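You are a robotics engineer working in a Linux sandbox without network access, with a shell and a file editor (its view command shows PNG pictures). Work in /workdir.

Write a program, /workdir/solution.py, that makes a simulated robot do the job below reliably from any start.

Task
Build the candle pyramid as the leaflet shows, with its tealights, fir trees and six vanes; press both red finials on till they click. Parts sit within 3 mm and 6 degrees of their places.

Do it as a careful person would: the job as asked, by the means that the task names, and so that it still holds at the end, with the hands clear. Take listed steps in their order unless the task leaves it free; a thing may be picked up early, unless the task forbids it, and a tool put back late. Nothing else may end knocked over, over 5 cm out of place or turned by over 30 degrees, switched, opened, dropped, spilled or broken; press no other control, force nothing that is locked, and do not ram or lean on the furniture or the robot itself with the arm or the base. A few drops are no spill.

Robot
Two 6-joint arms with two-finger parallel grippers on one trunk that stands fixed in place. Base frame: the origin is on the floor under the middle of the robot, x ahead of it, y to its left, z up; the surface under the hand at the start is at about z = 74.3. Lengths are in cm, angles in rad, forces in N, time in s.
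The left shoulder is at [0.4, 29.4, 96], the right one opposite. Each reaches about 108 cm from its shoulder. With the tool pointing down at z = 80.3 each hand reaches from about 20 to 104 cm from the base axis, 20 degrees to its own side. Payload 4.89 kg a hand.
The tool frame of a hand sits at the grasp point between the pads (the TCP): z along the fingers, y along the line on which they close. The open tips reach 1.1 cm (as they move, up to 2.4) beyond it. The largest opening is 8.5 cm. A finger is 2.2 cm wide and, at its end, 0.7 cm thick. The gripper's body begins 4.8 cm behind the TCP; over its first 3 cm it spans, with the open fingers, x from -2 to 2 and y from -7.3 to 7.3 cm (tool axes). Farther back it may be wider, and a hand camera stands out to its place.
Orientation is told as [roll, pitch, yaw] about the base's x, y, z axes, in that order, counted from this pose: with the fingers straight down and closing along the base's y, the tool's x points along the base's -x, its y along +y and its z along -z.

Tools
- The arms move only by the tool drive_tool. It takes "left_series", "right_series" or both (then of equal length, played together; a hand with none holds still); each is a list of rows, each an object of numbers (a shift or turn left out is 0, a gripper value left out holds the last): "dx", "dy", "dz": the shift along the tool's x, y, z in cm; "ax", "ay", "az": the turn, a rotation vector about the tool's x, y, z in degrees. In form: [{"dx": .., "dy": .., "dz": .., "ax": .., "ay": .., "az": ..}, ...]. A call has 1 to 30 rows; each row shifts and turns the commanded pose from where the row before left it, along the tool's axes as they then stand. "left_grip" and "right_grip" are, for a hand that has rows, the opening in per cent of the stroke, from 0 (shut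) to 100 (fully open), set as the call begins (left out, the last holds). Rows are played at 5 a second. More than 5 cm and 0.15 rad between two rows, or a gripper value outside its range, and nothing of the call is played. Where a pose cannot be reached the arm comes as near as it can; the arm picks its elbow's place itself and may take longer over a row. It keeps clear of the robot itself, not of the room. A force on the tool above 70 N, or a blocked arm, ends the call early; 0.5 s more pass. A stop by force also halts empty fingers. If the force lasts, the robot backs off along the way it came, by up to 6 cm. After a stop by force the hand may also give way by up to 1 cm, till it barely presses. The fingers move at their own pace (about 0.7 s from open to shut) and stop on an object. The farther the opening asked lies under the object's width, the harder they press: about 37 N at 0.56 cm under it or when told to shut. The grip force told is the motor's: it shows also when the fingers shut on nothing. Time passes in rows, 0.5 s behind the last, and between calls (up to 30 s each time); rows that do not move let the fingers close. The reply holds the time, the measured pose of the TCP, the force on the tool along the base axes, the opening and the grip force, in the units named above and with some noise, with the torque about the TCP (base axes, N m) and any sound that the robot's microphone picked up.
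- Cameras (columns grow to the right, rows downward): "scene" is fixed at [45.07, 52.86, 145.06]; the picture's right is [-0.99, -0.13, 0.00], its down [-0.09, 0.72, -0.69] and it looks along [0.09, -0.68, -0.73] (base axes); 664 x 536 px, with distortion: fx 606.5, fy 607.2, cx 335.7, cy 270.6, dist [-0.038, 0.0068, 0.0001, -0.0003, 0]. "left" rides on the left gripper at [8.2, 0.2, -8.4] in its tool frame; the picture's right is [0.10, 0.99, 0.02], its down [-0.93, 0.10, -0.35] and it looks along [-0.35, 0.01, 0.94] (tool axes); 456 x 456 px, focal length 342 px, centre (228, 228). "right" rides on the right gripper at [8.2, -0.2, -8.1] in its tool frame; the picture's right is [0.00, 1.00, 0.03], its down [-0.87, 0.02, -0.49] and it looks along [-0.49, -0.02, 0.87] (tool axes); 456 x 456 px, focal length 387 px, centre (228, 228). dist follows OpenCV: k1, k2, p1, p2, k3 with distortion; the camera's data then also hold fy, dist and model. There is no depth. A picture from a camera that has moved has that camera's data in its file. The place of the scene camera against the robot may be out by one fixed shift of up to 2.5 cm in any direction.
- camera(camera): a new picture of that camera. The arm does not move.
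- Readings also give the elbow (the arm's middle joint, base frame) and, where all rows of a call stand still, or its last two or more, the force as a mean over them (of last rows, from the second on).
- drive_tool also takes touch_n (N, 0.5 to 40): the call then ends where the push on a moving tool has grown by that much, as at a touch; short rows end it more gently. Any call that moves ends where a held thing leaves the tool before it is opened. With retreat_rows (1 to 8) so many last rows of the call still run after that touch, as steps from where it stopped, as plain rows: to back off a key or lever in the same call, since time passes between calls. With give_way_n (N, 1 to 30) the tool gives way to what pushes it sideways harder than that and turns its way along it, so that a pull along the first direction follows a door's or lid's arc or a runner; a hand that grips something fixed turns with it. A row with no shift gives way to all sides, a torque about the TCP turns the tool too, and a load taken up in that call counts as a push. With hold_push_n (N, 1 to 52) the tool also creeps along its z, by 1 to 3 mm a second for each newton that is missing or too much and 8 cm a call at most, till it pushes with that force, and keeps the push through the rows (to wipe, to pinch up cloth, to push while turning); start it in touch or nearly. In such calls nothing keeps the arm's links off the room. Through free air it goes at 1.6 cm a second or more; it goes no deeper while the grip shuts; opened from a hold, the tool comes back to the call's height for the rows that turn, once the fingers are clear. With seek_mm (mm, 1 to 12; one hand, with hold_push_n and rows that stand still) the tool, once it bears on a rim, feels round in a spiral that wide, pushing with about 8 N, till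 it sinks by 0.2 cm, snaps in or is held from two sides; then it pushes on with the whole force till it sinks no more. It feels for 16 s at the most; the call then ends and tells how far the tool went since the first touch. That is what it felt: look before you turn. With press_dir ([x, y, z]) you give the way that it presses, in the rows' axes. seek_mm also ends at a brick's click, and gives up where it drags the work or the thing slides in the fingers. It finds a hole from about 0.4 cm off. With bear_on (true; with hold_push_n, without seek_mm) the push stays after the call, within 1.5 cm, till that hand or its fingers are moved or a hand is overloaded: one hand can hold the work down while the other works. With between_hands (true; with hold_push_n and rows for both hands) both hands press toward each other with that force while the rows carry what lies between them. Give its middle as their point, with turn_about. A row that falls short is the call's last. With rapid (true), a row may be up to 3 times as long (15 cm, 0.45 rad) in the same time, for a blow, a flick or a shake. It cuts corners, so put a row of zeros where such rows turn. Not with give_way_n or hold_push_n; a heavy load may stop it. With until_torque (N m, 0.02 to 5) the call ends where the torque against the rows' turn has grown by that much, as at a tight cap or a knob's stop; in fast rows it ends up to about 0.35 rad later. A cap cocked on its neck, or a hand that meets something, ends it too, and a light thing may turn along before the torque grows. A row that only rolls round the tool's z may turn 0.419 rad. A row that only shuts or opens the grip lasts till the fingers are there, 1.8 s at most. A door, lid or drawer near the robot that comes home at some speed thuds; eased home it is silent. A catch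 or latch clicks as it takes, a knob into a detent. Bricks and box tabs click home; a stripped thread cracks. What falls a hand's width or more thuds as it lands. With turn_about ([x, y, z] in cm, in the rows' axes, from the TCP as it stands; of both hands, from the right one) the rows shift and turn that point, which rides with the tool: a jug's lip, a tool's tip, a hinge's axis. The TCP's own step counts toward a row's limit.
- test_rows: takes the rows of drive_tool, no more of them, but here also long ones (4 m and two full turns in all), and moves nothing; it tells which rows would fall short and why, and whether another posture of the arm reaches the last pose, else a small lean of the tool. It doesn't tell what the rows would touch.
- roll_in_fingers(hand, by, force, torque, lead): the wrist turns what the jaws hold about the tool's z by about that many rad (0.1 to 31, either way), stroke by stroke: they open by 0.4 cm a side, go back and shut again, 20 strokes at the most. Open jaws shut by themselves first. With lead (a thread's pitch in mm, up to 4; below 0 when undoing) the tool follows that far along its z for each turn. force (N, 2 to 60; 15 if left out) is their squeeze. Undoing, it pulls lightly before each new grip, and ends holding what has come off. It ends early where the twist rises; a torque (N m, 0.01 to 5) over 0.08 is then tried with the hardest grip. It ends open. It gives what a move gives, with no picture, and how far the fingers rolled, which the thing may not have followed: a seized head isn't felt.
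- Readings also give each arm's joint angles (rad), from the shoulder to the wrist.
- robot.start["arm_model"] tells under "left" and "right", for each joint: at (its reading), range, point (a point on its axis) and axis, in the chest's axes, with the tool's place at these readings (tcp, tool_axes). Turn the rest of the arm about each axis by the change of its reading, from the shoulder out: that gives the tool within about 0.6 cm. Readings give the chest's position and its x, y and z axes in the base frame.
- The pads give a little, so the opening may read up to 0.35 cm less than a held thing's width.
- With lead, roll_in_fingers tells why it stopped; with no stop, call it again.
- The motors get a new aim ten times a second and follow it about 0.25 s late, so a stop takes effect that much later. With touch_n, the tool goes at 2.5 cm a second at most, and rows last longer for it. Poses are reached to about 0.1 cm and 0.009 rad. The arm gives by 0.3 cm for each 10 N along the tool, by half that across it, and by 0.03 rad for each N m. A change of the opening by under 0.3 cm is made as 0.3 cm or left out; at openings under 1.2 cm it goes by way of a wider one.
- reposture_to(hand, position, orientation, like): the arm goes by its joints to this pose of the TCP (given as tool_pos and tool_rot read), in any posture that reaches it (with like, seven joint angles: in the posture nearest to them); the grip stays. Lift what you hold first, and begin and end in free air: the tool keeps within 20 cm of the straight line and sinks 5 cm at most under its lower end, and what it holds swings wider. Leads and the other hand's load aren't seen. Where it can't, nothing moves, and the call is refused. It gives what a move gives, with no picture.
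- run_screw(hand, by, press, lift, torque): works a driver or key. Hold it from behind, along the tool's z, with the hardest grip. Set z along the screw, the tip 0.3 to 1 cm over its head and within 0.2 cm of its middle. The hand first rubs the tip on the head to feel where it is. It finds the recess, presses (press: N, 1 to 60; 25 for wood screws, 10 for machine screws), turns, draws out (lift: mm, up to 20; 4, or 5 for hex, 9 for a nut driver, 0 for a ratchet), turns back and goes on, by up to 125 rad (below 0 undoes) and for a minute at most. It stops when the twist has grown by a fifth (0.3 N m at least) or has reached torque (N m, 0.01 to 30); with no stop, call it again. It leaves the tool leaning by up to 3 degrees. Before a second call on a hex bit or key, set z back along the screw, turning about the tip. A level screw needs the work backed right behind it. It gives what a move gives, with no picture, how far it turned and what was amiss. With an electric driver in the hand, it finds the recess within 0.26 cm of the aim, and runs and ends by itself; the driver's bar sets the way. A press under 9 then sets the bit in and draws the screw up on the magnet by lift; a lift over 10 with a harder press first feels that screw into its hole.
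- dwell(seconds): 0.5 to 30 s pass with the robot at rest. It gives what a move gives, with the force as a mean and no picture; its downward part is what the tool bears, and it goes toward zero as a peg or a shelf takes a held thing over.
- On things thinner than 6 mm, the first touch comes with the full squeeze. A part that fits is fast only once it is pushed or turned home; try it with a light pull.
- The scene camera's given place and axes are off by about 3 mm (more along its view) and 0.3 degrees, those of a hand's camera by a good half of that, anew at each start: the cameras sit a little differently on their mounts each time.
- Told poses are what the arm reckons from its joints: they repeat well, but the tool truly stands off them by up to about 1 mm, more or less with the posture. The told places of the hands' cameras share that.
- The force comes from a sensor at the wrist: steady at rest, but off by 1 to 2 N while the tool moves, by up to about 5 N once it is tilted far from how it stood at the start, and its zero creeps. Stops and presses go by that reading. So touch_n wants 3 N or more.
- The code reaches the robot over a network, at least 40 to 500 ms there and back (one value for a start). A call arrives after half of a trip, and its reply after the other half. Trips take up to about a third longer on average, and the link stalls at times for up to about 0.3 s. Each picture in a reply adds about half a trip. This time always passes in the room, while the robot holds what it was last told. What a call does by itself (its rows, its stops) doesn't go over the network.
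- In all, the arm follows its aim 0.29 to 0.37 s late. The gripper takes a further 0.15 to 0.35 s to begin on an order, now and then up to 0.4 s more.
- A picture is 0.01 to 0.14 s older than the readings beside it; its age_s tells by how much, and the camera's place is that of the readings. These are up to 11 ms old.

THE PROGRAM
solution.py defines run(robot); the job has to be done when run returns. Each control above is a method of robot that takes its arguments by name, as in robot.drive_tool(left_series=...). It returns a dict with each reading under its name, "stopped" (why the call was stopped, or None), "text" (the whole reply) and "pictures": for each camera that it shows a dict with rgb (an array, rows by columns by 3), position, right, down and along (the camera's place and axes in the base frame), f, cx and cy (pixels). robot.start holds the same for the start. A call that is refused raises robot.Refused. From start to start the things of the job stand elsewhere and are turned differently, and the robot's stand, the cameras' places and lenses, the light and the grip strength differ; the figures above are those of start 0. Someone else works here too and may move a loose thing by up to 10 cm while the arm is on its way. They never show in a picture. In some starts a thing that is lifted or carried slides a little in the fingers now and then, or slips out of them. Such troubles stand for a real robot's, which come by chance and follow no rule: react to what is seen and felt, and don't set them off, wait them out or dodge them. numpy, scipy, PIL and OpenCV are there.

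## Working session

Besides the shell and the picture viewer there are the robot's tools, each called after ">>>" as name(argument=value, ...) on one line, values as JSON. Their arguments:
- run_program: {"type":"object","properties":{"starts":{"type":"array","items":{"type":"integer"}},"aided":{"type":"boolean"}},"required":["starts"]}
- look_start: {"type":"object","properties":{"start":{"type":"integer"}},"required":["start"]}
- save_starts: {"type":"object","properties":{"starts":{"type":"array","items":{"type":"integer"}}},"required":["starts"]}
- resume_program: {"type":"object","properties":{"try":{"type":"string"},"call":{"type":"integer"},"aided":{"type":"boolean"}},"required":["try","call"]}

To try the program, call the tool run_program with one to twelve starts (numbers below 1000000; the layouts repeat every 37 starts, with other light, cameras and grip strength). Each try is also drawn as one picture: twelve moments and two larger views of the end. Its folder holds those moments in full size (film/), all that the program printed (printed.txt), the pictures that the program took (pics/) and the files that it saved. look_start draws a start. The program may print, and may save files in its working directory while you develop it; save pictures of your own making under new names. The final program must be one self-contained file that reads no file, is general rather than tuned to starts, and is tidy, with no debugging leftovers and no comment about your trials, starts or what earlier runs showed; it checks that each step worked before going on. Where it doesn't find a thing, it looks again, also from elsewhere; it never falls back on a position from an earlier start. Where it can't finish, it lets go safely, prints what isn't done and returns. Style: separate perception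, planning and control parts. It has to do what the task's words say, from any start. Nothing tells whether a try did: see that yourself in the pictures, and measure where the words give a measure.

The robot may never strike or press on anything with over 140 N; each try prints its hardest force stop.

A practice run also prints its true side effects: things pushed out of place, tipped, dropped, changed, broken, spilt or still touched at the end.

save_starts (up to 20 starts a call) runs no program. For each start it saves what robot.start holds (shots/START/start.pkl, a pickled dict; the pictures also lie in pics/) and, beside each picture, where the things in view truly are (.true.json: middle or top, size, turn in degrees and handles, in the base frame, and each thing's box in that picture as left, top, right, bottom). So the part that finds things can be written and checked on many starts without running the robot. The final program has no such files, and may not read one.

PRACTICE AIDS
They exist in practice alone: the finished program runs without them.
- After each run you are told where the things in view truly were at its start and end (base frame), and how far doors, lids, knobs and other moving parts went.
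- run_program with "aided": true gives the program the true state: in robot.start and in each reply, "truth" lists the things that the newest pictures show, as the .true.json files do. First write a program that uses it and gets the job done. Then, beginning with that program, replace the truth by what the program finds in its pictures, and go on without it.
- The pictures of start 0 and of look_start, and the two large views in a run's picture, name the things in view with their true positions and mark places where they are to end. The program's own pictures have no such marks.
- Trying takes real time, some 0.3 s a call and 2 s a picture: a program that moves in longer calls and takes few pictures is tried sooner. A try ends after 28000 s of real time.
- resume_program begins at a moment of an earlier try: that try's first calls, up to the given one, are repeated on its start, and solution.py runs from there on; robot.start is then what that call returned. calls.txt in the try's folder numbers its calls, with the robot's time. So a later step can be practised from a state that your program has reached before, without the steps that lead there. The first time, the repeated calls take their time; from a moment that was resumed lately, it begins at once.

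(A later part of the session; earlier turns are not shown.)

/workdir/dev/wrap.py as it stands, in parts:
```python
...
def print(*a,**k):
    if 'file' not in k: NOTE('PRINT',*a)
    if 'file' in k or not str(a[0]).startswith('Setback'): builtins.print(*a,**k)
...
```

```bash
cd /workdir && cat src/65_matings.py && grep -n "def plan_pressing" -A32 src/60_grasps.py && grep -n -i "finial" src/20_models.py src/45_scene.py src/60_grasps.py
```

```text
@dataclass
class Mating:
    """A point of the held part (nose) that has to pass a point of the target (mouth) by a depth."""
    seat: Seat
    target: Body
    nose: np.ndarray
    mouth: np.ndarray
    depth: float
    standoff: float = 1.2
    slant: float = 0.0

    @property
    def axis(self):
        return self.seat.pose[:3, 2]

    def points(self, hand):
        return np.array([apply(hand.pose, hand.load.point(self.nose)), self.target.point(self.mouth)])

    def height(self, hand):
        nose, mouth = self.points(hand)
        return dot(nose - mouth, self.axis)

    def tool(self, hand, height, scene):
        """The tool pose that has the part in line with its seat and the nose so far above the mouth."""
        part, seat_pose = hand.load, self.seat.pose
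        if part.kind == "crossbar":
            first, second = (post.point(0, 0, POST_TOP) for post in scene.built("post"))
            seat_pose = frame(seat_pose[:3, 3], cross(self.axis, first - second), self.axis)
        goal = part.at(aligned(part.kind, hand.pose @ part.pose, seat_pose) @ turn(EY * self.slant))
        offset = self.target.point(self.mouth) + height * self.axis - goal.point(self.nose)
        return shift(offset) @ goal.pose @ inverse(part.pose)


def plan_matings(hand, seat, scene):
    """The steps that seat the held part. The crossbar, held aslant, meets one peg after another."""
    nose = EZ * hand.load.shape.bounds[0][2]
    mouth = apply(seat.offset, nose + JOINTS[seat.kind][2] * EZ)
    if seat.kind != "crossbar":
        return [Mating(seat, seat.carrier, nose, mouth, seat.depth)]
    low, high = sorted(scene.built("post"), key=lambda post: -local(hand.pose @ hand.load.pose, post.middle)[0])
    return [Mating(seat, scene.built("turntable")[0], nose, SPINDLE_TOP * EZ, 2.0),
            Mating(seat, low, POST_X * EX, POST_TOP * EZ, 0.45, 1.0, 3.5 * DEG),
            Mating(seat, high, -POST_X * EX, POST_TOP * EZ, 0.6, 0.5, 3.5 * DEG)]


def plan_seat(hand, scene, shunned):
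    """The best placing for the part as it is held, or None."""
    placing = best_placing(hand, hand.load.kind, inverse(hand.load.pose), hand.opening, scene, shunned)
    return placing if np.isfinite(placing.cost) else None


def resting_turns(part):
    """Turns of the tool in which its part would stay put on a flat ground, each with a cost."""
    turns = np.array([tool_pose(np.zeros(3), (0, pitch, 0)) for pitch in np.arange(-60, 61) * DEG])
    if part.kind == "vane":
        return [(turns[20:-20][np.ptp(carried(turns[20:-20], part.corners)[..., 2], axis=1).argmin()], 0)]
    tilts = angle_between((turns @ part.pose)[:, :3, 2], EZ)
    rests = [0, 93 * DEG] if part.kind in ("tree", "post", "finial") else [0]
    return [(turns[abs(tilts - rest).argmin()], 30 * abs(tilts - rest).min() + 3 * rest) for rest in rests]


def plan_set_down(hand, hands, scene):
    """A tool pose that lays the held part on a free spot of the board, where it is easy to take up again."""
    part = hand.load
    spots = scene.board.point(lattice(range(-34, 35, 2), range(-19, 8, 2), [MAT_Z]))
    room = clearances(scene.things(), spots + 0.5 * EZ, 0.0, part.shape.radius + 3)
    spots = spots[np.argsort(0.02 * norm(spots - hand.pose[:3, 3]) - room)[:12]]
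    tools, costs, fingers = [], [], hand_spheres(round(hand.opening, 1))
    for (level, cost), yaw in itertools.product(resting_turns(part), range(0, 360, 30)):
        tool = turn(EZ * yaw * DEG) @ level
        bottom = apply(tool, part.corners)[:, 2].min()
        fall = max(bottom + 0.1 - (apply(tool, fingers[:, :3])[:, 2] - fingers[:, 3]).min(), 0)
        tools += [shift(spot - [*apply(tool, part.middle)[:2], bottom - fall]) @ tool for spot in spots]
        costs += [cost + 10 * fall] * len(spots)
    tools = np.array(tools)
    costs += working_costs(hand, tools, hand.opening, 0.9, 3, scene)
    surface = carried(tools, part.point(part.shape.skin[::9, :3]))
    costs += 10 * (1 - clearances(scene.things(), surface, 0.0, 1.0).min(1))
    if not np.isfinite(costs.min()):
        raise Setback(f"no place to set the {part.kind} down")
    tools = tools[np.argsort(costs)][:(costs < costs.min() + 3).sum()]
    if part.kind == "vane" or not scene.free_seats(part.kind):
        return tools[0]
    outcomes = [Body(part.shape, tool @ part.pose, part.scale) for tool in tools[::len(tools) // 16 + 1]]
    return plan_pickup(outcomes, part.kind, hands, scene).part.pose @ inverse(part.pose)
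267:def plan_pressing(finial, hands, scene):
268-    """A grasp from above with which a finial that stands on its peg can be pressed home."""
269-    grasps = leaning_pinches(finial.scale, 0.92, 0.5, {0: 0, 20: 1, 40: 3})
270-    best = min(pickups(finial, hands, grasps, scene), key=lambda option: option.cost, default=None)
271-    if not best:
272-        raise Setback("no way to press a finial")
273-    return best
274-
275-
276-def shunning(tools, shunned):
277-    """An extra cost for tool poses like those that failed before."""
278-    return sum(4 * np.exp(-norm((tools - pose)[:, :3, 3]) / 6 - ((tools - pose)[:, :3, :3] ** 2).sum((1, 2)))
279-               for pose in shunned)
280-
281-
282-def plan_handover(giver, taker, scene, shunned):
283-    """Where the giver shows its vane, and the grasp with which the taker gets it there."""
284-    vane, options = giver.load, []
285-    places = scene.board.point(lattice((-30, -20, 0, 20, 30), (-27, -20, -13, -5), (8, 14, 22, 36)))
286-    angles = DEG * lattice(range(-80, 21, 20), range(-60, 61, 20), range(-150, 151, 30))
287-    swings = taker.kinematics.solve([tool_pose(place, np.zeros(3)) for place in places])[:, 0]
288-    takes = taker.kinematics.poses(np.array([[*place, swing, *turns] for place, swing in zip(places, swings)
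289-                                             for turns in angles]))
290-    takes = takes[np.minimum(*map(taker.kinematics.slack, (takes, takes @ shift(0, 0, -APPROACH)))) > 0.3]
291-    taking = taker.kinematics.travel(taker.pose, takes) + 1.5 * scene.fall_cost(takes[:, :3, 3] + 5 * takes[:, :3, 2])
292-    for grasp in free_grasps(vane, giver.opening):
293-        gives = takes @ inverse(vane.pose @ grasp.tool)
294-        costs = (grasp.cost + best_placing(taker, "vane", grasp.tool, grasp.width, scene).cost
295-                 + shunning(gives, shunned) + giver.kinematics.travel(giver.pose, gives) + taking)
296-        costs[np.minimum(*map(giver.kinematics.slack, (gives, gives @ shift(0, 0, -APPROACH)))) < 0.15] = np.inf
297-        options += zip(costs, gives, takes, itertools.repeat(grasp))
298-    obstacles = scene.obstacles()
299-
src/20_models.py:21:FINIAL_TOP = 2.96
src/20_models.py:67:def finial_shape():
src/20_models.py:69:                         (0.56, 2.38), (0, FINIAL_TOP)], RED)], [round_hole(np.zeros(3), 0.42, -1)], 0.15)
src/20_models.py:92:          "post": post_shape(), "crossbar": crossbar_shape(), "finial": finial_shape(),
src/20_models.py:95:COUNTS = {"tealight": 4, "turntable": 1, "tree": 3, "post": 2, "crossbar": 1, "finial": 2, "hub": 1, "vane": 6}
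src/20_models.py:103:          "finial": ("post", [shift(0, 0, POST_SHOULDER + BAR_HEIGHT)], POST_TOP - POST_SHOULDER - BAR_HEIGHT),
src/60_grasps.py:107:    if kind == "finial":
src/60_grasps.py:267:def plan_pressing(finial, hands, scene):
src/60_grasps.py:268:    """A grasp from above with which a finial that stands on its peg can be pressed home."""
src/60_grasps.py:269:    grasps = leaning_pinches(finial.scale, 0.92, 0.5, {0: 0, 20: 1, 40: 3})
src/60_grasps.py:270:    best = min(pickups(finial, hands, grasps, scene), key=lambda option: option.cost, default=None)
src/60_grasps.py:272:        raise Setback("no way to press a finial")
```

```bash
cd /workdir && sed -n '468,530p' runs/036_start793/log.txt | cut -c9-150; grep -n -i -E "snap|pop|click|thud" runs/036_start793/raw.txt | head; cat dev/wrap.py | head -70
```

```text
742 1294 route right 1.80 5
745 1297 refit finial 0.43 [0.02 0.01 0.19] [0.70 -0.58 -0.05]
748 1303 gripped False 1.78 1.84 18.50 [0.10 0.50 0.40]
749 1304 pressing [-0.10 0.30 4.90] [-0.07 0.00 -0.03] 0
750 1305 pressing [-0.20 0.50 6.10] [-0.03 0.01 0.08] 0
751 1306 pressing [-0.40 0.70 9.20] [-0.08 0.01 0.11] 0
752 1307 pressing [0.10 0.50 9.90] [-0.03 0.01 0.21] 0
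753 1308 pressing [-0.10 0.70 11.70] [-0.09 0.01 0.33] 0
754 1309 pressing [0.70 0.80 9.40] [-0.02 -0.00 0.53] 0
755 1310 pressing [0.40 0.70 11.90] [-0.07 0.00 0.54] 0
756 1310 pressing [-0.20 0.70 13.30] [-0.02 -0.02 0.71] 0
757 1311 pressing [-1.10 -0.60 16.80] [-0.08 -0.04 0.72] 0
758 1312 pressing [-1.00 0.30 19.10] [-0.06 -0.04 0.72] 0
759 1313 pressing [-1.70 -1.40 23.10] [-0.12 -0.05 0.72] 0
760 1314 pressing [-1.60 -1.00 25.10] [-0.10 -0.05 0.72] 0
761 1315 pressing [-1.80 -1.50 30.00] [-0.12 -0.05 0.73] 0
762 1316 pressing [-1.80 -2.50 32.00] [-0.14 -0.02 0.72] 0
763 1317 pressing [-2.20 -2.20 36.60] [-0.14 -0.03 0.72] 0
764 1318 pressing [-2.40 -2.00 39.00] [-0.17 -0.03 0.72] 0
765 1319 pressing [-2.70 -1.40 43.00] [-0.18 -0.03 0.72] 0
766 1320 pressing [-2.30 -2.90 45.20] [-0.16 -0.02 0.72] 0
767 1321 pressing [-2.50 -3.00 47.60] [-0.16 -0.02 0.72] 0
768 1322 pressing [-2.70 -3.30 52.10] [-0.20 -0.02 0.72] 0
771 1327 state
771 1327 route right 1.80 8
774 1331 route left 1.80 14
776 1336 route right 1.80 17
779 1341 inspected hub 0.56 0.09 0.26
779 1341 pickup hub right 1.86 1.63 0.26 [64.29 -24.52 78.05]
779 1341 route right 1.80 19
782 1349 there hub 1.01 0.99 0.64
782 1349 there vane 1.10 0.99 0.67
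782 1349 checked
785 1355 gripped False 1.63 1.68 19.80 [-0.20 0.60 0.70]
787 1357 refit hub 0.50 [0.02 0.02 0.14] [0.13 -0.47 29.80]
787 1357 route right 1.80 13
791 1366 route left 1.80 15
794 1371 route left 1.80 11
797 1376 refit hub 0.53 [0.06 0.06 -0.07] [0.07 0.30 0.09] turntable 0.59 [0.13 -0.12 -0.15] [-0.09 -0.04 -0.76]
798 1379 miss [-0.04 0.01 -0.03]
799 1384 felt False 2.60 0.06 [-0.10 0.50 3.10]
803 1386 refit hub 0.52 [-0.08 0.06 0.00] [-0.24 0.19 -2.70] turntable 0.62 [-0.03 0.04 0.05] [-0.27 0.07 -0.46]
803 1386 placed hub [0.02 -0.05 0.01] [-0.09 0.11 0.00]
803 1386 state
803 1386 route right 1.80 10
806 1397 route right 1.80 14
809 1404 inspected vane 0.49 0.21 3.58
809 1404 pickup vane right 3.34 1.06 3.58 [43.15 -36.03 78.72]
809 1404 route right 1.80 15
812 1412 there vane 1.03 0.99 0.81
812 1412 there vane 1.07 0.99 0.77
812 1412 there vane 1.02 0.97 0.70
812 1412 checked
815 1418 gripped False 1.06 1.12 18.80 [-0.70 1.00 0.70]
817 1420 refit vane 0.42 [0.06 -0.10 0.23] [1.84 -2.15 1.81]
817 1420 route left 1.80 20
819 1426 route right 1.80 17
823 1435 route left 1.80 11
826 1438 route left 1.80 24
829 1445 refit vane 0.50 [0.03 0.14 -0.16] [-3.27 0.69 -1.13]
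829 1445 route right 1.80 3
831 1449 route left 1.80 17
835 1454 refit vane 0.49 [0.02 0.03 0.01] [-0.47 -0.12 -0.33]


# ---- dev wrapper
import pickle,io,base64,time,traceback,builtins
np.set_printoptions(suppress=True,precision=2,linewidth=200)
_REG={'base':BASE,'trunk':TRUNK,**SHAPES,**{f'b{i}':s for i,s in enumerate(BOARD)},**{f'k{i}':s for i,s in enumerate(KEEP_OUT)},**{f'u{i}':s for i,s in enumerate(UNSURVEYED)}}
_INV={id(s):k for k,s in _REG.items()}
class _Robot:
    def __init__(s,r): s.r=r; s.start=r.start; s.Refused=r.Refused; s.n=0; s.t=0; s.ids={}; s.keep=[]
    def __getattr__(s,name):
        def f(**k):
            s.n+=1; rep=getattr(s.r,name)(**k); s.t=rep.get('time_s',s.t)
            for c,p in rep.get('pictures',{}).items(): s.ids[id(p['rgb'])]=f'{s.n+1:03d}_{c}'
            extra=[l for l in rep['text'].split('\n') if l and not l.startswith(('left_','right_','chest','time_s','left joints','right joints'))]
            if name=='drive_tool' or 'fall short' in rep['text']: print(s.n,s.t,{a:(len(b) if 'series' in a else b) for a,b in k.items()},extra,{a:b for a,b in rep.items() if a not in s.start and 'allow' not in a and 'mean' not in a},file=_F['raw'],flush=True)
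            return rep
        return f
class _P(pickle.Pickler):
    def persistent_id(s,o):
        if isinstance(o,_Robot): return ('robot',)
        if isinstance(o,type) and globals().get(o.__name__) is o and o is not Rotation: return ('cls',o.__name__)
        if isinstance(o,Shape):
            if id(o) in _INV: return ('shape',_INV[id(o)])
            if o.solids[0].paint==BLACK: return ('finger',round(2*float(o.solids[0].top[:,1].min()),1))
        if isinstance(o,View): return ('view',_F['robot'].ids.get(id(o.rgb)),{k:v for k,v in vars(o).items() if k not in('rgb','paints','channels','chroma')})
class _U(pickle.Unpickler):
    folder=None
    def persistent_load(s,p):
        if p[0]=='robot': return _F.get('robot')
        if p[0]=='cls': return globals()[p[1]]
        if p[0]=='shape': return _REG[p[1]]
        if p[0]=='finger': return finger_shape(p[1])
        v=View.__new__(View); v.__dict__.update(p[2]); v.paints={}; v.name=p[1]
        if s.folder: v.rgb=cv2.imread(_picfile(s.folder,p[1]))[...,::-1].copy()
        return v
_F={}
def _txt(a):
    if isinstance(a,(bool,np.bool_,str,int,dict)) or a is None: return str(a)
    if isinstance(a,(float,np.floating)): return f'{a:.2f}'
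    if isinstance(a,np.ndarray): return '['+' '.join(f'{x:.2f}' for x in a.ravel())+']' if a.size<10 else ''
    if isinstance(a,(list,tuple)) and not any(isinstance(x,(View,Body)) or isinstance(x,tuple) and isinstance(x[0],Body) for x in a): return ' '.join(map(_txt,a))
    return ''
def NOTE(*a):
    if 'log' not in _F: return
    r=_F['robot']; pos=_F['pkl'].tell(); _P(_F['pkl']).dump(a); _F['pkl'].flush()
    builtins.print(pos,r.n,round(r.t),' '.join(filter(None,map(_txt,a))),file=_F['log'],flush=True)
    if a[0]=='state' and _STOP and len(a[1].scene.built())>=_STOP: raise KeyboardInterrupt
def print(*a,**k):
    if 'file' not in k: NOTE('PRINT',*a)
    if 'file' in k or not str(a[0]).startswith('Setback'): builtins.print(*a,**k)
_run=run
def run(robot):
    _F.update(robot=_Robot(robot),log=open('log.txt','w'),pkl=open('log.pkl','wb'),raw=open('raw.txt','w'))
    if _STATE:
        b=_U(io.BytesIO(base64.b64decode(_STATE))).load()[1]
        Builder.__init__=lambda s,r: s.__dict__.update(b.__dict__); Builder.survey=lambda s:None; b.rig.__dict__.setdefault("snaps",0)
    try: _run(_F['robot'])
    except KeyboardInterrupt: pass
    except Exception: print(traceback.format_exc()[-900:])
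    NOTE('end',time.process_time())
```

```bash
cd /workdir && for f in runs/02[0-9]_*/log.txt runs/03*/log.txt; do awk -v f=$f '/ pressing /{ s=$NF; if (s>prev) { printf "%s:%s ", "snap", last; } prev=s; split($0,a,"[][]"); split(a[2],b," "); last=b[3]; } END{print " ", f}' $f; done 2>/dev/null | grep snap | sed 's#runs/##; s#/log.txt##' | column -c 200 | head -60; sed -n 60,75p src/20_models.py; sed -n 85,125p src/60_grasps.py
```

```text
def crossbar_shape():
    corner = [10.28, 0.54] + 0.695 * heading(np.array([0, 30, 60, 90]) * DEG)[:, :2]
    holes = [round_hole(np.array([x, 0, z]), 0.44, facing)
             for x in (-POST_X, 0, POST_X) for z, facing in ((BAR_HEIGHT, 1), (0, -1))]
    return Shape([Prism(mirrored(corner), 0, BAR_HEIGHT, BROWN)], holes, 0.3)


def finial_shape():
    return Shape([Lathe([(0, 0), (0.92, 0), (0.92, 1.09), (0.55, 1.38), (0.81, 1.73), (0.81, 2.03),
                         (0.56, 2.38), (0, FINIAL_TOP)], RED)], [round_hole(np.zeros(3), 0.42, -1)], 0.15)


def hub_shape():
    underside = shift(0, 0, -HUB_DISC) @ turn(EX * np.pi)
    holes = [slot(pose @ face, 0.523, 0.296) for pose in SLOTS for face in (np.eye(4), underside)]
    return Shape([Lathe([(0, 0), (3.555, 0), (3.555, HUB_DISC), (0.844, HUB_DISC), (0.844, 3.54),
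        grasps += pinches(tips, across, -vane.pose[2, :3], ends[1] - ends[0], 4.5, normal=EZ)
    return grasps


@lru_cache(maxsize=None)
def grasps_of(kind, scale):
    """The grasps with which a part can be put into the pyramid."""
    lean = lambda *sizes, **options: leaning_pinches(scale, *sizes, **options)
    if kind == "tealight":
        return with_narrow(lean(1.85, 0.72, {0: 0, 15: 2, 30: 5}))
    if kind == "turntable":
        return (lean(0.666, 5.5, {40: 0.5, 55: 0, 70: 1, 90: 3}, deeper=0.8)
                + lean(0.285, 17.2, {0: 3, 20: 3, 40: 4}, deeper=0.8))
    if kind == "tree":
        return (lean(1.147, 1.15, {25: 0.5, 35: 0, 45: 0.3, 55: 1})
                + with_narrow(lean(1.147, 1.0, {55: 4, 65: 3, 75: 3, 90: 4, 105: 5}, beyond=0.95)))
    if kind == "post":
        return (lean(0.958, 11.7, {0: 0, 15: 0.3, 30: 0.6, 45: 1}) + lean(0.862, 7.5, {45: 1.5, 60: 1.5}, deeper=0.5)
                + lean(0.862, 7.5, {60: 3, 75: 3, 90: 4}, beyond=0.8))
    if kind == "crossbar":
        return [grasp for x, cost in ((3.5, 0), (5, 0.5), (6.5, 2), (2.5, 1.5))
                for grasp in lean(1.237, 0.1, {k: cost + abs(k) / 15 for k in (0, 20, -20, 40, -40)}, x=x)]
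    if kind == "finial":
        return with_narrow(lean(0.92, 0.12, {0: 0, 30: 4, 50: 3, 60: 1, 70: 0, 80: 0.3, 90: 1, 105: 3}, beyond=0.75)
                           + lean(0.81, 1.3, {75: 9, 90: 8, 105: 9}, beyond=0.6))
    if kind == "hub":
        return lean(0.844, 1.6, {0: 0, 15: 0.5, 30: 1, 45: 2})
    return [grasp for degrees in (-20, 0, 20, 40, 60)
            for grasp in blade_pinches(scale, 6.1, 0, degrees, 1.1, abs(degrees - 10) / 20) if grasp.tool[2, 0] > 0]


def held_by_end(vane):
    """Whether a held vane has the fingers at the end of its blade, where they keep clear of the hub."""
    return inverse(vane.pose)[0, 3] > 5


def free_grasps(vane, opening):
    """The grasps on the end of a held vane that keep clear of the hand that holds it."""
    taker, giver = hand_spheres(1.5), hand_spheres(round(opening + 1, 1))
    return [grasp for grasp in grasps_of("vane", vane.scale)
            if (sphere_gaps(apply(vane.pose @ grasp.tool, taker[:, :3]), taker[:, 3], giver[:, :3], giver[:, 3])bash: column: command not found
```

```bash
cd /workdir && cat > dev/snaps.py <<'E'
import glob,re
out=[]
for f in sorted(glob.glob('/workdir/runs/0[123]*/log.txt')):
    L=[l.split(None,3) for l in open(f)]
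    prev=0;last=None;res=[];mx=0
    for l in L:
        if len(l)<4: continue
        t=l[3]
        if t.startswith('pressing'):
            m=re.findall(r'\[([^\]]*)\]',t)
            try: s=int(t.split()[-1])
            except: continue
            fz=float(m[0].split()[2])
            if s>prev: res.append(f'{last if last is not None else -1:.0f}>{fz:.0f}')
            prev=s;last=fz;mx=max(mx,fz)
        else: last=None
    if mx: out.append(f"{f.split('/')[3].replace('_start',':')} {','.join(res)} m{mx:.0f}")
print(' | '.join(out))
E
python dev/snaps.py; grep -c . runs/036_start793/raw.txt; grep -v '\[\] {}' runs/036_start793/raw.txt | grep -v "as much as was asked" | cut -c1-260 | head -20; cat runs/036_start793/printed.txt | tail -8
```

```text
016:2 15>16,13>14 m16 | 017:2 12>15,15>16 m16 | 017:3 17>19,16>16 m19 | 018:0 13>15,14>16 m16 | 018:1 -1>4,9>10 m10 | 018:30 17>19,15>17 m19 | 020:14 13>15,13>16 m16 | 020:17 14>15,15>17 m17 | 020:24 7>10,11>13 m13 | 020:5 11>12,15>15 m15 | 021:10 -1>4,7>8 m8 | 021:11 15>18,13>14 m18 | 021:13 14>15,11>14 m15 | 021:6 11>13,11>14 m14 | 021:7 11>14,12>15 m15 | 021:8 7>8,16>19 m19 | 022:11 14>15 m15 | 022:16 12>14,11>16 m16 | 022:18 14>15,15>18 m18 | 022:19 14>15,12>13 m15 | 022:25 10>12,9>11 m12 | 022:6 10>12,10>13 m13 | 022:7 14>16,12>15 m16 | 023:11 15>16,11>14 m16 | 023:16 13>16,10>13 m16 | 023:6 10>11,13>13 m13 | 023:7 12>15,12>13 m15 | 024:21 15>18,12>15 m18 | 024:22 14>16,15>16 m16 | 024:23 11>14,15>15 m54 | 024:27 13>15,12>13 m15 | 024:28 8>10,12>14 m14 | 024:29 13>14,13>14 m14 | 024:32 7>9,10>12 m12 | 026:12 7>11,5>8 m11 | 026:26 10>12,8>10 m12 | 026:27 15>15,13>17 m17 | 026:28 6>8,13>15 m15 | 026:3 16>17,17>19 m19 | 026:33 10>12,10>12 m12 | 026:34 15>17,17>19 m19 | 026:4 14>16,13>13 m16 | 027:12 10>10,6>10 m10 | 027:26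 10>11,7>9 m11 | 027:27 15>16,14>16 m16 | 027:28 8>10,13>14 m14 | 027:3 18>20,18>20 m20 | 027:4 14>15,11>12 m15 | 028:18 14>16,13>15 m16 | 028:25 12>12,10>11 m12 | 028:35 13>16,14>18 m18 | 028:36 12>14,12>14 m14 | 030:1 7>9 m9 | 035:12 5>6,15>15 m15 | 035:26 8>9,12>12 m12 | 035:4 12>13,15>17 m17 | 035:452 -1>7,13>15 m15 | 036:449 14>17,16>16 m17 | 036:562 14>15,14>17 m17 | 036:675 -1>10 m10 | 036:788 12>14,13>15 m15 | 036:793  m53 | 036:902 13>16,11>12 m16
691
Stopped: no way to press a finial. Not done: the click of a finial.
```

```bash
cd /workdir && sed -n 1,84p src/60_grasps.py && sed -n 126,275p src/60_grasps.py && sed -n 300,340p src/60_grasps.py
```

```text
APPROACH, SHOVE, TURNING_COST, REGRIP_COST = 4.5, 3.0, 3.0, 16.0


@dataclass(eq=False)
class Grasp:
    """A tool pose in a part's frame, the width between the pads, and a cost in seconds.

    Where the pads meet the part's faces at an angle, normal is that of the faces.
    """
    tool: np.ndarray
    width: float
    cost: float
    gap: float = 1.0
    normal: np.ndarray = None

    @property
    def opening(self):
        return self.width + self.gap

    @property
    def held(self):
        """The part's pose in the tool frame once the pads have squared it up."""
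        normal = EY if self.normal is None else self.normal @ self.tool[:3, :3]
        return about(tip_reach(self.width) * EZ, turn_onto(normal, np.sign(normal[1]) * EY)) @ inverse(self.tool)


def pinches(tips, closing, approach, width, cost, gap=1.0, normal=None):
    """The two grasps, half a turn apart, that put the middle of the finger tips at a point."""
    origin = np.asarray(tips) - tip_reach(width) * unit(approach)
    return [Grasp(frame(origin, side * closing, approach), width, cost, gap, normal) for side in (1, -1)]


def with_narrow(grasps):
    """The grasps, and each of them again with the fingers hardly wider than the part."""
    return grasps + [replace(grasp, cost=grasp.cost + 5, gap=0.5) for grasp in grasps]


def leaning_pinches(scale, half_width, height, costs, x=0.0, deeper=0.0, beyond=np.inf, gap=1.0):
    """Grasps across a part's y axis, by their lean from its z axis (costs maps degrees to cost).

    The pads' lowest corner is at the given height, and they reach no more than so far beyond
    the axis, which leaves room for the ground under a lying part.
    """
    grasps = []
    for degrees, cost in costs.items():
        sine, cosine, side = np.sin(abs(degrees) * DEG), np.cos(degrees * DEG), -1 if degrees < 0 else 1
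        corner = np.interp(abs(degrees), (0, 15, 30, 60, 90), (-1.1, -0.6, -0.3, 0.3, 0.8)) + deeper * sine
        corner = min(corner, scale * beyond - 2.2 * max(cosine, 0))
        tips = [scale * x + side * (corner + 1.1 * cosine), 0, scale * height + 1.1 * sine]
        grasps += pinches(tips, EY, [side * sine, 0, -cosine], 2 * scale * half_width, cost, gap)
    return grasps


def blade_pinches(scale, x, y, degrees, depth, cost, twist=0, gap=1.0):
    """Grasps on a blade's faces, from the given direction in its plane, past a point by depth."""
    blade = BLADE @ shift(x, y, 0) @ turn(EX * twist * DEG)
    approach = -blade[:3, :3] @ heading(degrees * DEG)
    tips = scale * blade[:3, 3] + depth * approach
    return pinches(tips, blade[:3, 2], approach, 0.24 * scale, cost, gap, BLADE[:3, 2])


def vane_pickups(vane):
    """Grasps that lift a vane as it lies: by the blade's faces, the block, the blade's edges, or block and tenon."""
    scale, grasps, leans = vane.scale, [], (0, 20, -20, 38, -38)
    for edge, lean, twist, depth in itertools.product((1, -1), leans, (0, 12, -12, 24, -24), (0.55, 0.1)):
        grasps += blade_pinches(scale, 2.5, edge * 0.6, edge * (90 + lean), depth,
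                                4.3 - 6 * depth + abs(twist) / 8 + abs(lean) / 20, twist, 0.9 + abs(twist) / 50)
    for end, lean, twist, depth in itertools.product((1, -1), leans, (0, 15, -15), (0.6, 0.2)):
        block = shift(scale * np.array([0.15, 0, 0.9])) @ turn(EX * twist * DEG) @ turn(EY * lean * DEG)
        grasps += pinches(apply(block, [-1.1, 0, -end * depth]), block[:3, 1], -end * block[:3, 2], 1.1 * scale,
                          2.4 - 4 * depth + abs(twist) / 8 + abs(lean) / 20, 1.1 + abs(twist) / 50, EY)
    for face, x, lean, twist, depth in itertools.product((1, -1), (2.9, 3.8), leans, (0, 12, -12), (0.6, 0.3)):
        blade = shift(scale * apply(BLADE, x * EX)) @ turn(EX * (BLADE_PITCH + twist * DEG)) @ turn(EY * lean * DEG)
        tips = apply(blade, [-1.1, 0, -face * (depth + abs(twist) / 45)])
        grasps += pinches(tips, blade[:3, 1], -face * blade[:3, 2], 2 * scale * blade_half_width(x),
                          5 + x - 3 * depth + abs(twist) / 8 + abs(lean) / 20)
    down = -unit(vane.pose[2, :3] * [0, 1, 1])
    if abs(down[1]) > 0.9:
        across = cross(EX, down)
        corners = scale * np.vstack(vane.shape.hulls[:2])
        ends = (corners @ across).min(), (corners @ across).max()
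        tips = np.mean(ends) * across + ((corners @ down).max() - 0.15) * down
                > np.where(taker[:, 3] > 1, 2.0, 0.5)).all()]


def symmetries(kind):
    """The turns about its z axis that leave a part as it is."""
    return np.array([turn(EZ * angle * DEG) for angle in range(0, 360, {"vane": 360, "crossbar": 180}.get(kind, 15))])


def working_costs(hand, tools, width, gap, lift, scene, without=()):
    """The cost of working at each tool pose, backing off from it and lifting; inf if it can't be.

    The fingers stand at the width there, and wider by the gap.
    """
    kinematics = hand.kinematics
    stages = np.array([tools @ shift(0, 0, -back) for back in (0, 1.5, APPROACH)] + [shift(0, 0, lift) @ tools, tools])
    slack = kinematics.slack(stages).reshape(len(stages), -1).min(0)
    costs, reached = np.full(len(tools), np.inf), slack > 0.06
    if reached.any():
        opened, radii = kinematics.spheres(stages[:3, reached], width + gap)
        centres = np.vstack([opened, kinematics.spheres(stages[3:, reached], width)[0]])
        room, floor = (clearances(bodies, centres, radii, 1.0).reshape(len(stages), reached.sum(), -1).min((0, 2))
                       for bodies in (scene.things(*without), scene.furniture()))
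        _, pitch, roll, spin, _, _ = kinematics.solve(tools[reached]).T
        posture = 0.3 * spin ** 2 + roll ** 2 + 2 * np.maximum(pitch, 0) + 15 * np.maximum(0.35 - slack[reached], 0)
        elbow_room = sphere_gaps(centres[:reached.sum(), radii > 3], radii[radii > 3], *hand.neighbour).min(1)
        clear = (np.minimum(room, floor) > 0.03) & (elbow_room > 6)
        costs[reached] = np.where(clear, posture + 8 * (1 - room) ** 3, np.inf)
    return costs


def lift_of(kind):
    """How far above its seat a part is brought in."""
    return {"crossbar": 8.6}.get(kind, JOINTS[kind][2] + 1.2)


@dataclass
class Placing:
    """A seat, the tool pose there, and the angle by which the seat's carrier has to be turned first."""
    cost: float
    seat: Seat
    tool: np.ndarray
    turn: float


def best_placing(hand, kind, tool, width, scene, shunned=()):
    """The best way to put a part on a free seat with a grasp."""
    seats, options = scene.free_seats(kind), []
    carrier, step = seats[0].carrier, {"tree": 45, "vane": 15}.get(kind, 360)
    home = carrier.pose
    for angle in wrap(np.arange(0, 360, step) * DEG):
        if options and min(option.cost for option in options) < TURNING_COST + abs(angle):
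            continue
        scene.move(carrier, home @ turn(EZ * angle))
        tools = np.vstack([seat.pose @ symmetries(kind) @ tool for seat in seats])
        costs = working_costs(hand, tools, width, 0.9, lift_of(kind), scene) + shunning(tools, shunned)
        best = costs.argmin()
        options.append(Placing(costs[best] + bool(angle) * (TURNING_COST + abs(angle)),
                               seats[best * len(seats) // len(tools)], tools[best], angle))
    scene.move(carrier, home)
    return min(options, key=lambda option: option.cost)




@dataclass
class Pickup:
    cost: float
    part: Body
    hand: Hand
    grasp: Grasp
    tool: np.ndarray


def pickups(part, hands, grasps, scene, shunned=()):
    """For each hand and grasp the best way to close on the part, where there is one."""
    for hand, grasp in itertools.product(hands, grasps):
        tools = part.pose @ symmetries(part.kind) @ grasp.tool
        tools = tools[tools[:, 2, 2] < (-0.5 if part.kind == "vane" else 0.1)]
        if len(tools):
            costs = grasp.cost + working_costs(hand, tools, grasp.width, grasp.gap, 4, scene, [part])
            costs += shunning(tools, shunned) + 0.04 * abs(tools[:, 1, 3] - hand.rest[1, 3])
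            costs += (0 if part.kind == "vane" else 6) * abs(tools[:, 2, 1])
            if np.isfinite(costs.min()):
                yield Pickup(costs.min(), part, hand, grasp, tools[costs.argmin()])


def plan_pickup(parts, kind, hands, scene, shunned=()):
    """The best way to take up one of the parts, keeping off tool poses that failed before.

    A grasp that can't put the part in will do for moving it to where a better one is possible.
    """
    @lru_cache(maxsize=None)
    def afterwards(hand, grasp):
        if kind == "vane":
            choices = free_grasps(Body(SHAPES[kind], grasp.held, scene.base.scale), grasp.width)
            return REGRIP_COST / (1 + len(choices)) ** 2
        return min(best_placing(hand, kind, grasp.tool, grasp.width, scene).cost, REGRIP_COST)

    best, options = None, []
    for part in parts:
        grasps = vane_pickups(part) if kind == "vane" else grasps_of(kind, part.scale)
        options += pickups(part, hands, grasps, scene, shunned)
    for option in sorted(options, key=lambda each: each.cost):
        if best and option.cost >= best.cost:
            break
        option.cost += afterwards(option.hand, option.grasp)
        best = min(best or option, option, key=lambda each: each.cost)
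    if not best:
        raise Hemmed(f"no way to take up a {kind}") if parts else Setback(f"a {kind} is not to be found")
    return best


def plan_shove(part, hands, scene, shunned):
    """A hand and two poses between which its shut fingers push a part out to where there is more room."""
    skin, ways = part.shape.skin, heading(np.arange(0, 360, 15) * DEG)
    surface = part.point(skin[::len(skin) // 200 + 1, :3])
    moved = surface + np.linspace(0, SHOVE, 6)[:, None, None, None] * ways[:, None]
    room = clearances(scene.things(part), moved, 0.0).min(-1)
    jam = np.maximum(-np.minimum(room, scene.headroom(moved).min(-1)), 0)
    way_costs = 20 * (jam.max(0) - jam[0]) + scene.fall_cost(moved[-1].mean(1)) - 2 * room[-1]
    chance, count, options = np.random.default_rng(len(shunned)), 3000, []
    for hand in hands:
        picks, spots = chance.integers(len(ways), size=count), chance.choice(surface, count)
        swing = hand.kinematics.solve(tool_pose(part.middle, np.zeros(3)))[0, 0]
        angles = chance.normal((swing, 0, 0, 0), (0, 0.5, 0.3, 1), (count, 4))
        starts = hand.kinematics.poses(np.c_[spots - 1.5 * ways[picks] - 0.5 * EZ, angles]) @ shift(0, 0, -tip_reach(0))
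        strokes = np.array([shift((SHOVE + 0.6) / 3 * way) for way in ways])[picks]
        costs = (way_costs[picks] + 2 * abs(cross(spots - part.middle, ways[picks])[:, 2]) + spots[:, 2]
                 + shunning(starts, shunned) + 0.3 * working_costs(hand, starts, 0, 0, 0, scene))
        ends, open_rows = starts, np.isfinite(costs)
        for _ in range(3):
            ends = strokes @ ends
            costs[open_rows] += 0.1 * working_costs(hand, ends[open_rows], 0, 0, 0, scene, [part])
        best = costs.argmin()
        options.append((costs[best] + 0.04 * abs(part.middle[1] - hand.rest[1, 3]), hand, starts[best], ends[best]))
    cost, *shove = min(options, key=lambda option: option[0])
    if not np.isfinite(cost):
        raise Setback(f"no way to get at a {part.kind}")
    return shove


def plan_pressing(finial, hands, scene):
    """A grasp from above with which a finial that stands on its peg can be pressed home."""
    grasps = leaning_pinches(finial.scale, 0.92, 0.5, {0: 0, 20: 1, 40: 3})
    best = min(pickups(finial, hands, grasps, scene), key=lambda option: option.cost, default=None)
    if not best:
        raise Setback("no way to press a finial")
    return best


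    def acceptable(k):
        arms = [hand.spheres([pose, pose @ shift(0, 0, -APPROACH)], 2.0)
                for hand, pose in zip((giver, taker), options[k][1:3])]
        return ((sphere_gaps(*arms[0], *arms[1])[:, arms[0][1] > 3] > 3).all()
                and all(clearances(obstacles, *arm, 5.0).min() > 4 for arm in arms))

    best = cheapest(np.array([option[0] for option in options]), acceptable, 1500)
    if best is None:
        raise Setback("no place to hand the vane over")
    return options[best][1], options[best][3]


def plan_turning(hand, rotor, angle, scene, shunned):
    """A grasp on a rotor's axis and the tool poses that turn it by the angle, or by a part of it.

    The fingers close along a pair of the hub's slots, where the vanes leave them most room.
    """
    radius, height, gap = {"hub": (0.844, 2.8, 0.55), "turntable": (0.285, 17.5, 1.0)}[rotor.kind]
    starts = np.array([turn(EZ * degrees * DEG) for degrees in range(30, 360, 60)])
    for stroke in (angle, angle / 2, angle / 3):
        arc = np.array([turn(EZ * part) for part in np.linspace(0, stroke, int(abs(stroke) / 0.1) + 2)])
        options = []
        for grasp in leaning_pinches(rotor.scale, radius, height, {0: 0, 10: 1, 20: 2.5, 35: 5}, gap=gap):
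            tools = rotor.pose @ starts[:, None] @ arc @ grasp.tool
            costs = sum(working_costs(hand, tools[:, k], grasp.width, grasp.gap, 0, scene, scene.riders(rotor))
                        for k in (0, len(arc) // 2, -1)) + shunning(tools[:, 0], shunned)
            costs[hand.kinematics.slack(tools).reshape(len(tools), -1).min(1) < 0.05] = np.inf
            options.append((grasp.cost + costs.min(), grasp, tools[costs.argmin()]))
        cost, grasp, tools = min(options, key=lambda option: option[0])
        if np.isfinite(cost):
            return grasp, tools
    raise Setback(f"no way to turn the {rotor.kind}")


def aligned(kind, pose, seat_pose):
    """The pose in which a part sits on its seat, with the least turn from how it is now."""
    if kind in ("vane", "crossbar"):
        return max(seat_pose @ symmetries(kind), key=lambda option: dot(option[:3, 0], pose[:3, 0]))
    goal = turn_onto(pose[:3, 2], seat_pose[:3, 2]) @ pose
    goal[:3, 3] = seat_pose[:3, 3]
    return goal
```

```bash
cd /workdir && sed -n 105,176p src/20_models.py && cat dev/ed.py && cat dev/e.py | head -20
```

```text
          "vane": ("hub", SLOTS, TENON)}
RIDERS = {"turntable": "tree", "hub": "vane"}


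def box(x0, x1, y0, y1, z0, z1, paint=WOOD):
    return Prism(np.array([(x1, y0), (x1, y1), (x0, y1), (x0, y0)], float), z0, z1, paint)


def board_shapes():
    """The kit's board with its holders. Its frame is that of the base plate as it comes in the kit."""
    holders = [(x, y, 1.16, 0.96, 1.37) for x in (16.89, 28.95) for y in (-3.75, -11.27, -18.8)]
    holders += [(x, -7.23, 1.06, 1.06, 0.91) for x in (-17.87, -23.65, -29.44)]
    holders += [(x, 3.88, 1.35, 1.35, 1.37) for x in (-29.44, -35.24)] + [(-20.75, 3.88, 1.5, 1.5, 1.55)]
    holders += [(x, -20.07, 0.48, 2.0, 0.74) for x in (-5.79, 5.79)]
    return ([Shape([box(*MAT, TABLE_Z, MAT_Z, FELT)], spacing=2.0)]
            + [Shape([box(x - a, x + a, y - b, y + b, MAT_Z, MAT_Z + h)]) for x, y, a, b, h in holders])


def keep_out_shapes():
    """Room left for the table, the leaflet's stand, the cloth and the tray, in the same frame."""
    leaflet = Prism(np.array([(22, TABLE_Z), (60, TABLE_Z), (60, 30), (33, 30)], float), -30, 30, WOOD,
                    frame(np.zeros(3), EZ, EX))
    return [Shape([solid], spacing=5.0) for solid in (
        box(-70, 70, -29.5, 60, TABLE_Z - 4, TABLE_Z), leaflet, box(43, 62, 0, 15, TABLE_Z, 1.5),
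        box(32, 62, 17, 50, TABLE_Z, 0))]


BOARD, KEEP_OUT = board_shapes(), keep_out_shapes()
UNSURVEYED = [Shape([box(-48, right, -28, 16, TABLE_Z, top)], spacing=5.0) for right, top in ((-10, 20), (50, 5))]
TRUNK = Shape([box(-30, 16, -70, 70, 0, 81)], spacing=10.0)


def within_plate(x, y, inset=0.0):
    return np.max([abs(x) - 11.8, abs(y) - 7.9, 0.7 * (abs(x) + abs(y) - 17.8)], 0) < -inset


def within_board(x, y, inset=0.0):
    return np.max([abs(x) - MAT[1], MAT[2] - y, y - MAT[3]], 0) < -inset


def tip_reach(opening):
    """How far the finger tips stand beyond the TCP; the linkage swings them out as they close."""
    return np.sqrt(5.715 ** 2 - (opening / 2 - 0.57) ** 2) - 3.28


@lru_cache(maxsize=None)
def finger_shape(opening):
    tip, gap = tip_reach(opening), opening / 2
    solids = []
    for half_x, y0, y1, z0, z1 in ((1.1, gap, gap + 0.7, tip - 3.75, tip),
                                   (0.8, gap + 0.7, gap + 1.4, tip - 4.5, tip - 0.6),
                                   (1.9, gap, gap + 3.3, tip - 7.5, tip - 4.0),
                                   (2.0, 0, 7.2, -10, -4.8), (4.0, 0, 4.2, -28, -8)):
        solids += [box(-half_x, half_x, y0, y1, z0, z1, BLACK), box(-half_x, half_x, -y1, -y0, z0, z1, BLACK)]
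    return Shape(solids, spacing=2.0)


@lru_cache(maxsize=None)
def hand_spheres(opening):
    """Spheres (x, y, z, radius) that fill the gripper and its camera, in the tool frame."""
    tip, gap = tip_reach(opening), opening / 2
    finger = [(x, gap + 0.35, tip - back, 0.35)
              for x in (-0.75, -0.25, 0.25, 0.75) for back in (0.35, 0.95, 1.7, 2.5, 3.4)]
    finger += [(0, gap + 0.75, tip - back, 0.72) for back in (1.25, 2.3, 3.4)]
    finger += [(x, gap + 0.8, tip - 4.7, 0.8) for x in (-1.1, 1.1)]
    knuckle, elbow = np.array([gap + 2.2, tip - 5.3]), np.array([5.3 + 0.23 * gap, -6.6 - 0.5 * gap])
    finger += [(x, *(knuckle + k * (elbow - knuckle)), 1.1) for x in (-0.6, 0.6) for k in (0, 0.35, 0.7, 1)]
    finger += [(0, 1.2, -6.7, 2.0), (0, 2.5, -8.5, 2.1)]
    body = [(0, 0, z, 4.2) for z in (-12, -15, -18, -21, -24, -27)]
    body += [(-5, 0, -9.4, 1.9), (-5, 0, -11.5, 1.9), (8.2, 0, -9.9, 2.3), (5.6, 0, -11.2, 1.5)]
    return np.vstack([finger, np.array(finger) * [1, -1, 1, 1], body])

def sub(f,a,b):
    import glob
    if '/' not in f: f=glob.glob(f'/workdir/src/{f}*')[0]
    s=open(f).read(); assert s.count(a)==1,(f,a,s.count(a)); open(f,'w').write(s.replace(a,b))
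def redef(f,start,new):
    """replace the def/class that begins with `start` (incl. indentation) by new text"""
    import glob,re
    if '/' not in f: f=glob.glob(f'/workdir/src/{f}*')[0]
    L=open(f).read().split('\n'); idx=[i for i,l in enumerate(L) if l.startswith(start)]; assert len(idx)==1,(start,idx)
    i=idx[0]; ind=len(start)-len(start.lstrip()); j=i+1
    while j<len(L) and (not L[j].strip() or len(L[j])-len(L[j].lstrip())>ind): j+=1
    while not L[j-1].strip(): j-=1
    open(f,'w').write('\n'.join(L[:i]+(new.strip('\n').split('\n') if new else [])+L[j:]))
from ed import *
sub('55','''    """Ways from node 0 to node 1 of a graph, the shortest first; legs are tested only when needed."""
''','''    """Short ways from node 0 to node 1 of a graph. Legs are tested as needed; a shut one makes its ends dearer."""
''')
sub('55','''            lengths[first, second] = lengths[second, first] = np.inf
''','''            lengths[first, second] = lengths[second, first] = np.inf
            lengths[[first, second]] += 0.8
''')
sub('55','''    chance = np.random.default_rng(len(hand.trail))
''','')
sub('55','''    kinematics, ends = hand.kinematics, [hand.pose, goal]
''','''    kinematics, chance, ends = hand.kinematics, hand.chance, [hand.pose, goal]
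''')
sub('55','''        self.aim, self.correction, self.trail = self.pose, np.eye(4), []
''','''        self.aim, self.correction, self.trail, self.chance = self.pose, np.eye(4), [], np.random.default_rng(0)
''')
sub('80','''        rig.go(hand, above)
        self.tries_with_grip += 1
''','''        rig.go(hand, above)
''')
```

```bash
cd /workdir && sed -n 1,30p src/20_models.py && sed -n 95,105p src/20_models.py && grep -n -E "felt|miss|PRINT|refit" runs/036_start449/log.txt | awk '/does not go in/{for(i=NR-14;i<NR;i++) if (i>last) print a[i]; print; last=NR} {a[NR]=$0}' | cut -d' ' -f2- | cut -c1-170
```

```text
# ============================================================================ part models
# Every part has its z axis upward as it stands in the pyramid. The whole kit shares one
# scale, which is measured on the base plate.

WOOD, BROWN, RED, GREEN, FELT, TABLE, BRASS, STEEL, HOLE, BLACK = range(10)

POST_X = 9.625
RING_CENTRES = [(a * 5.985, b * 4.925) for b in (1, -1) for a in (-1, 1)]
BEARING_TOP, BEARING_DEPTH = 0.27, 1.18
DISC_FOOT, DISC_TOP, SPINDLE_TOP = 1.6, 2.57, 20.19
TREE_HOLES = [2.72 * heading((120 * k - 90) * DEG) + DISC_TOP * EZ for k in range(3)]
TREE_PEG = 0.85
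POST_PEG, POST_SHOULDER, POST_TOP = 1.3, 13.32, 15.52
BAR_HEIGHT = 1.16
HUB_DISC, HUB_BORE = 1.31, 2.3
SLOTS = [turn(EZ * 60 * k * DEG) @ shift(2.618, 0, HUB_DISC) for k in range(6)]
TENON, BLOCK_TOP = 1.27, 1.66
BLADE_PITCH = 27.7 * DEG
BLADE = shift(0, 0, 0.943) @ turn(EX * BLADE_PITCH)
FINIAL_TOP = 2.96
MAT, MAT_Z, TABLE_Z, TABLE_EDGE = (-39.45, 39.45, -24.0, 10.5), -1.9, -2.8, -28


def base_shape():
    plate = [Prism(mirrored([(11.778, 5.99), (9.863, 7.906)]), -1.41, 0, BROWN),
             Prism(mirrored([(12.13, 6.17), (10.04, 8.26)]), MAT_Z, -1.41, BROWN),
             Lathe([(1.03, 0), (1.03, BEARING_TOP), (0, BEARING_TOP)], BRASS)]
    rings = [Ring(1.96, 2.263, 0.51, BRASS, centre) for centre in RING_CENTRES]
    return Shape(plate + rings, [round_hole(side * POST_X * EX, 0.53) for side in (1, -1)], 0.4)
COUNTS = {"tealight": 4, "turntable": 1, "tree": 3, "post": 2, "crossbar": 1, "finial": 2, "hub": 1, "vane": 6}

# In the leaflet's order: what carries each kind, its places there, and how far it slides in.
JOINTS = {"tealight": ("base", [shift(x, y, 0.09) for x, y in RING_CENTRES], 0.42),
          "turntable": ("base", [shift(0, 0, BEARING_TOP - BEARING_DEPTH)], BEARING_DEPTH),
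          "tree": ("turntable", [shift(hole - TREE_PEG * EZ) for hole in TREE_HOLES], TREE_PEG),
          "post": ("base", [shift(side * POST_X, 0, -POST_PEG) for side in (1, -1)], POST_PEG),
          "crossbar": ("base", [shift(0, 0, POST_SHOULDER - POST_PEG)], POST_TOP - POST_SHOULDER),
          "finial": ("post", [shift(0, 0, POST_SHOULDER + BAR_HEIGHT)], POST_TOP - POST_SHOULDER - BAR_HEIGHT),
          "hub": ("turntable", [shift(0, 0, SPINDLE_TOP - HUB_BORE)], HUB_BORE),
          "vane": ("hub", SLOTS, TENON)}
461 910 miss [0.01 -0.08 -0.04]
462 911 miss [0.03 0.04 0.08]
463 914 felt True 1.58 0.58 [4.70 -0.20 1.90]
464 915 felt True 1.58 0.58 [4.50 -0.10 1.70]
473 929 refit post 0.38 [-0.12 -0.02 0.01] [0.03 0.85 0.15] base 0.48 [-0.00 0.01 0.02] [-0.01 -0.01 0.03]
474 932 miss [0.06 -0.08 0.03]
475 933 miss [-0.05 0.02 0.01]
476 936 felt True 1.66 0.58 [4.60 0.60 2.10]
477 938 felt True 1.66 0.57 [4.80 0.60 1.90]
487 954 refit post 0.41 [-0.06 0.02 -0.01] [0.05 0.60 0.80] base 0.49 [-0.02 0.00 -0.00] [-0.00 0.03 -0.02]
488 957 miss [0.01 -0.06 -0.04]
489 958 miss [0.03 -0.04 -0.04]
490 961 felt True 1.70 0.58 [4.50 0.50 1.70]
491 963 felt True 1.70 0.58 [4.90 0.40 2.40]
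493 965 PRINT Setback: the post does not go in.
543 1078 refit post 0.40 [-0.01 0.03 -0.00] [0.05 0.13 -2.86] base 0.56 [-0.01 -0.01 0.00] [-0.01 -0.04 0.02]
544 1081 miss [-0.10 -0.08 -0.05]
545 1082 miss [0.01 0.03 -0.03]
546 1085 felt True 1.70 0.57 [-0.40 -1.90 2.00]
547 1086 felt True 1.70 0.57 [-0.60 -2.10 1.40]
556 1106 refit post 0.41 [-0.00 -0.02 -0.00] [0.04 -0.01 4.31] base 0.55 [-0.00 -0.01 0.01] [0.01 -0.02 0.06]
557 1109 miss [-0.06 0.01 -0.02]
558 1110 miss [0.04 0.01 -0.01]
559 1113 felt True 1.68 0.57 [-1.00 -2.10 1.60]
560 1114 felt True 1.68 0.57 [-1.00 -2.10 1.70]
569 1133 refit post 0.41 [-0.01 0.03 0.01] [-0.02 0.02 -1.47] base 0.56 [-0.01 0.01 -0.01] [0.01 0.02 -0.04]
570 1136 miss [0.03 -0.05 0.08]
571 1139 felt True 1.59 0.57 [-1.10 -2.00 2.20]
572 1141 felt True 1.59 0.57 [-0.70 -2.00 2.00]
574 1143 PRINT Setback: the post does not go in.
```

```bash
cd /workdir && grep -n -E "felt|miss|PRINT|refit|stopped|gripped" runs/036_start788/log.txt | awk '/not over its place/{for(i=NR-4;i<NR;i++) if (i>last) print a[i]; print; last=NR} {a[NR]=$0}' | cut -d' ' -f2- | cut -c1-170
```

```text
959 1886 refit hub 0.49 [0.13 -0.12 0.04] [0.03 -0.20 -1.46]
962 1893 gripped False 1.65 1.68 44.50 [-1.30 0.00 0.90]
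966 1901 refit hub 0.48 [0.05 0.21 -0.01] [0.23 -2.97 3.98]
977 1924 refit vane 0.42 [0.14 0.03 -0.02] [-1.15 -1.01 1.75] hub 0.44 [-0.01 -0.07 -0.03] [0.26 -0.41 2.78]
978 1926 PRINT Setback: the vane is not over its place.
988 1946 refit vane 0.46 [0.05 0.07 0.04] [0.23 -0.20 0.63] hub 0.41 [-0.34 -0.15 0.09] [1.33 -1.42 1.71]
989 1949 PRINT Setback: the vane is not over its place.
```

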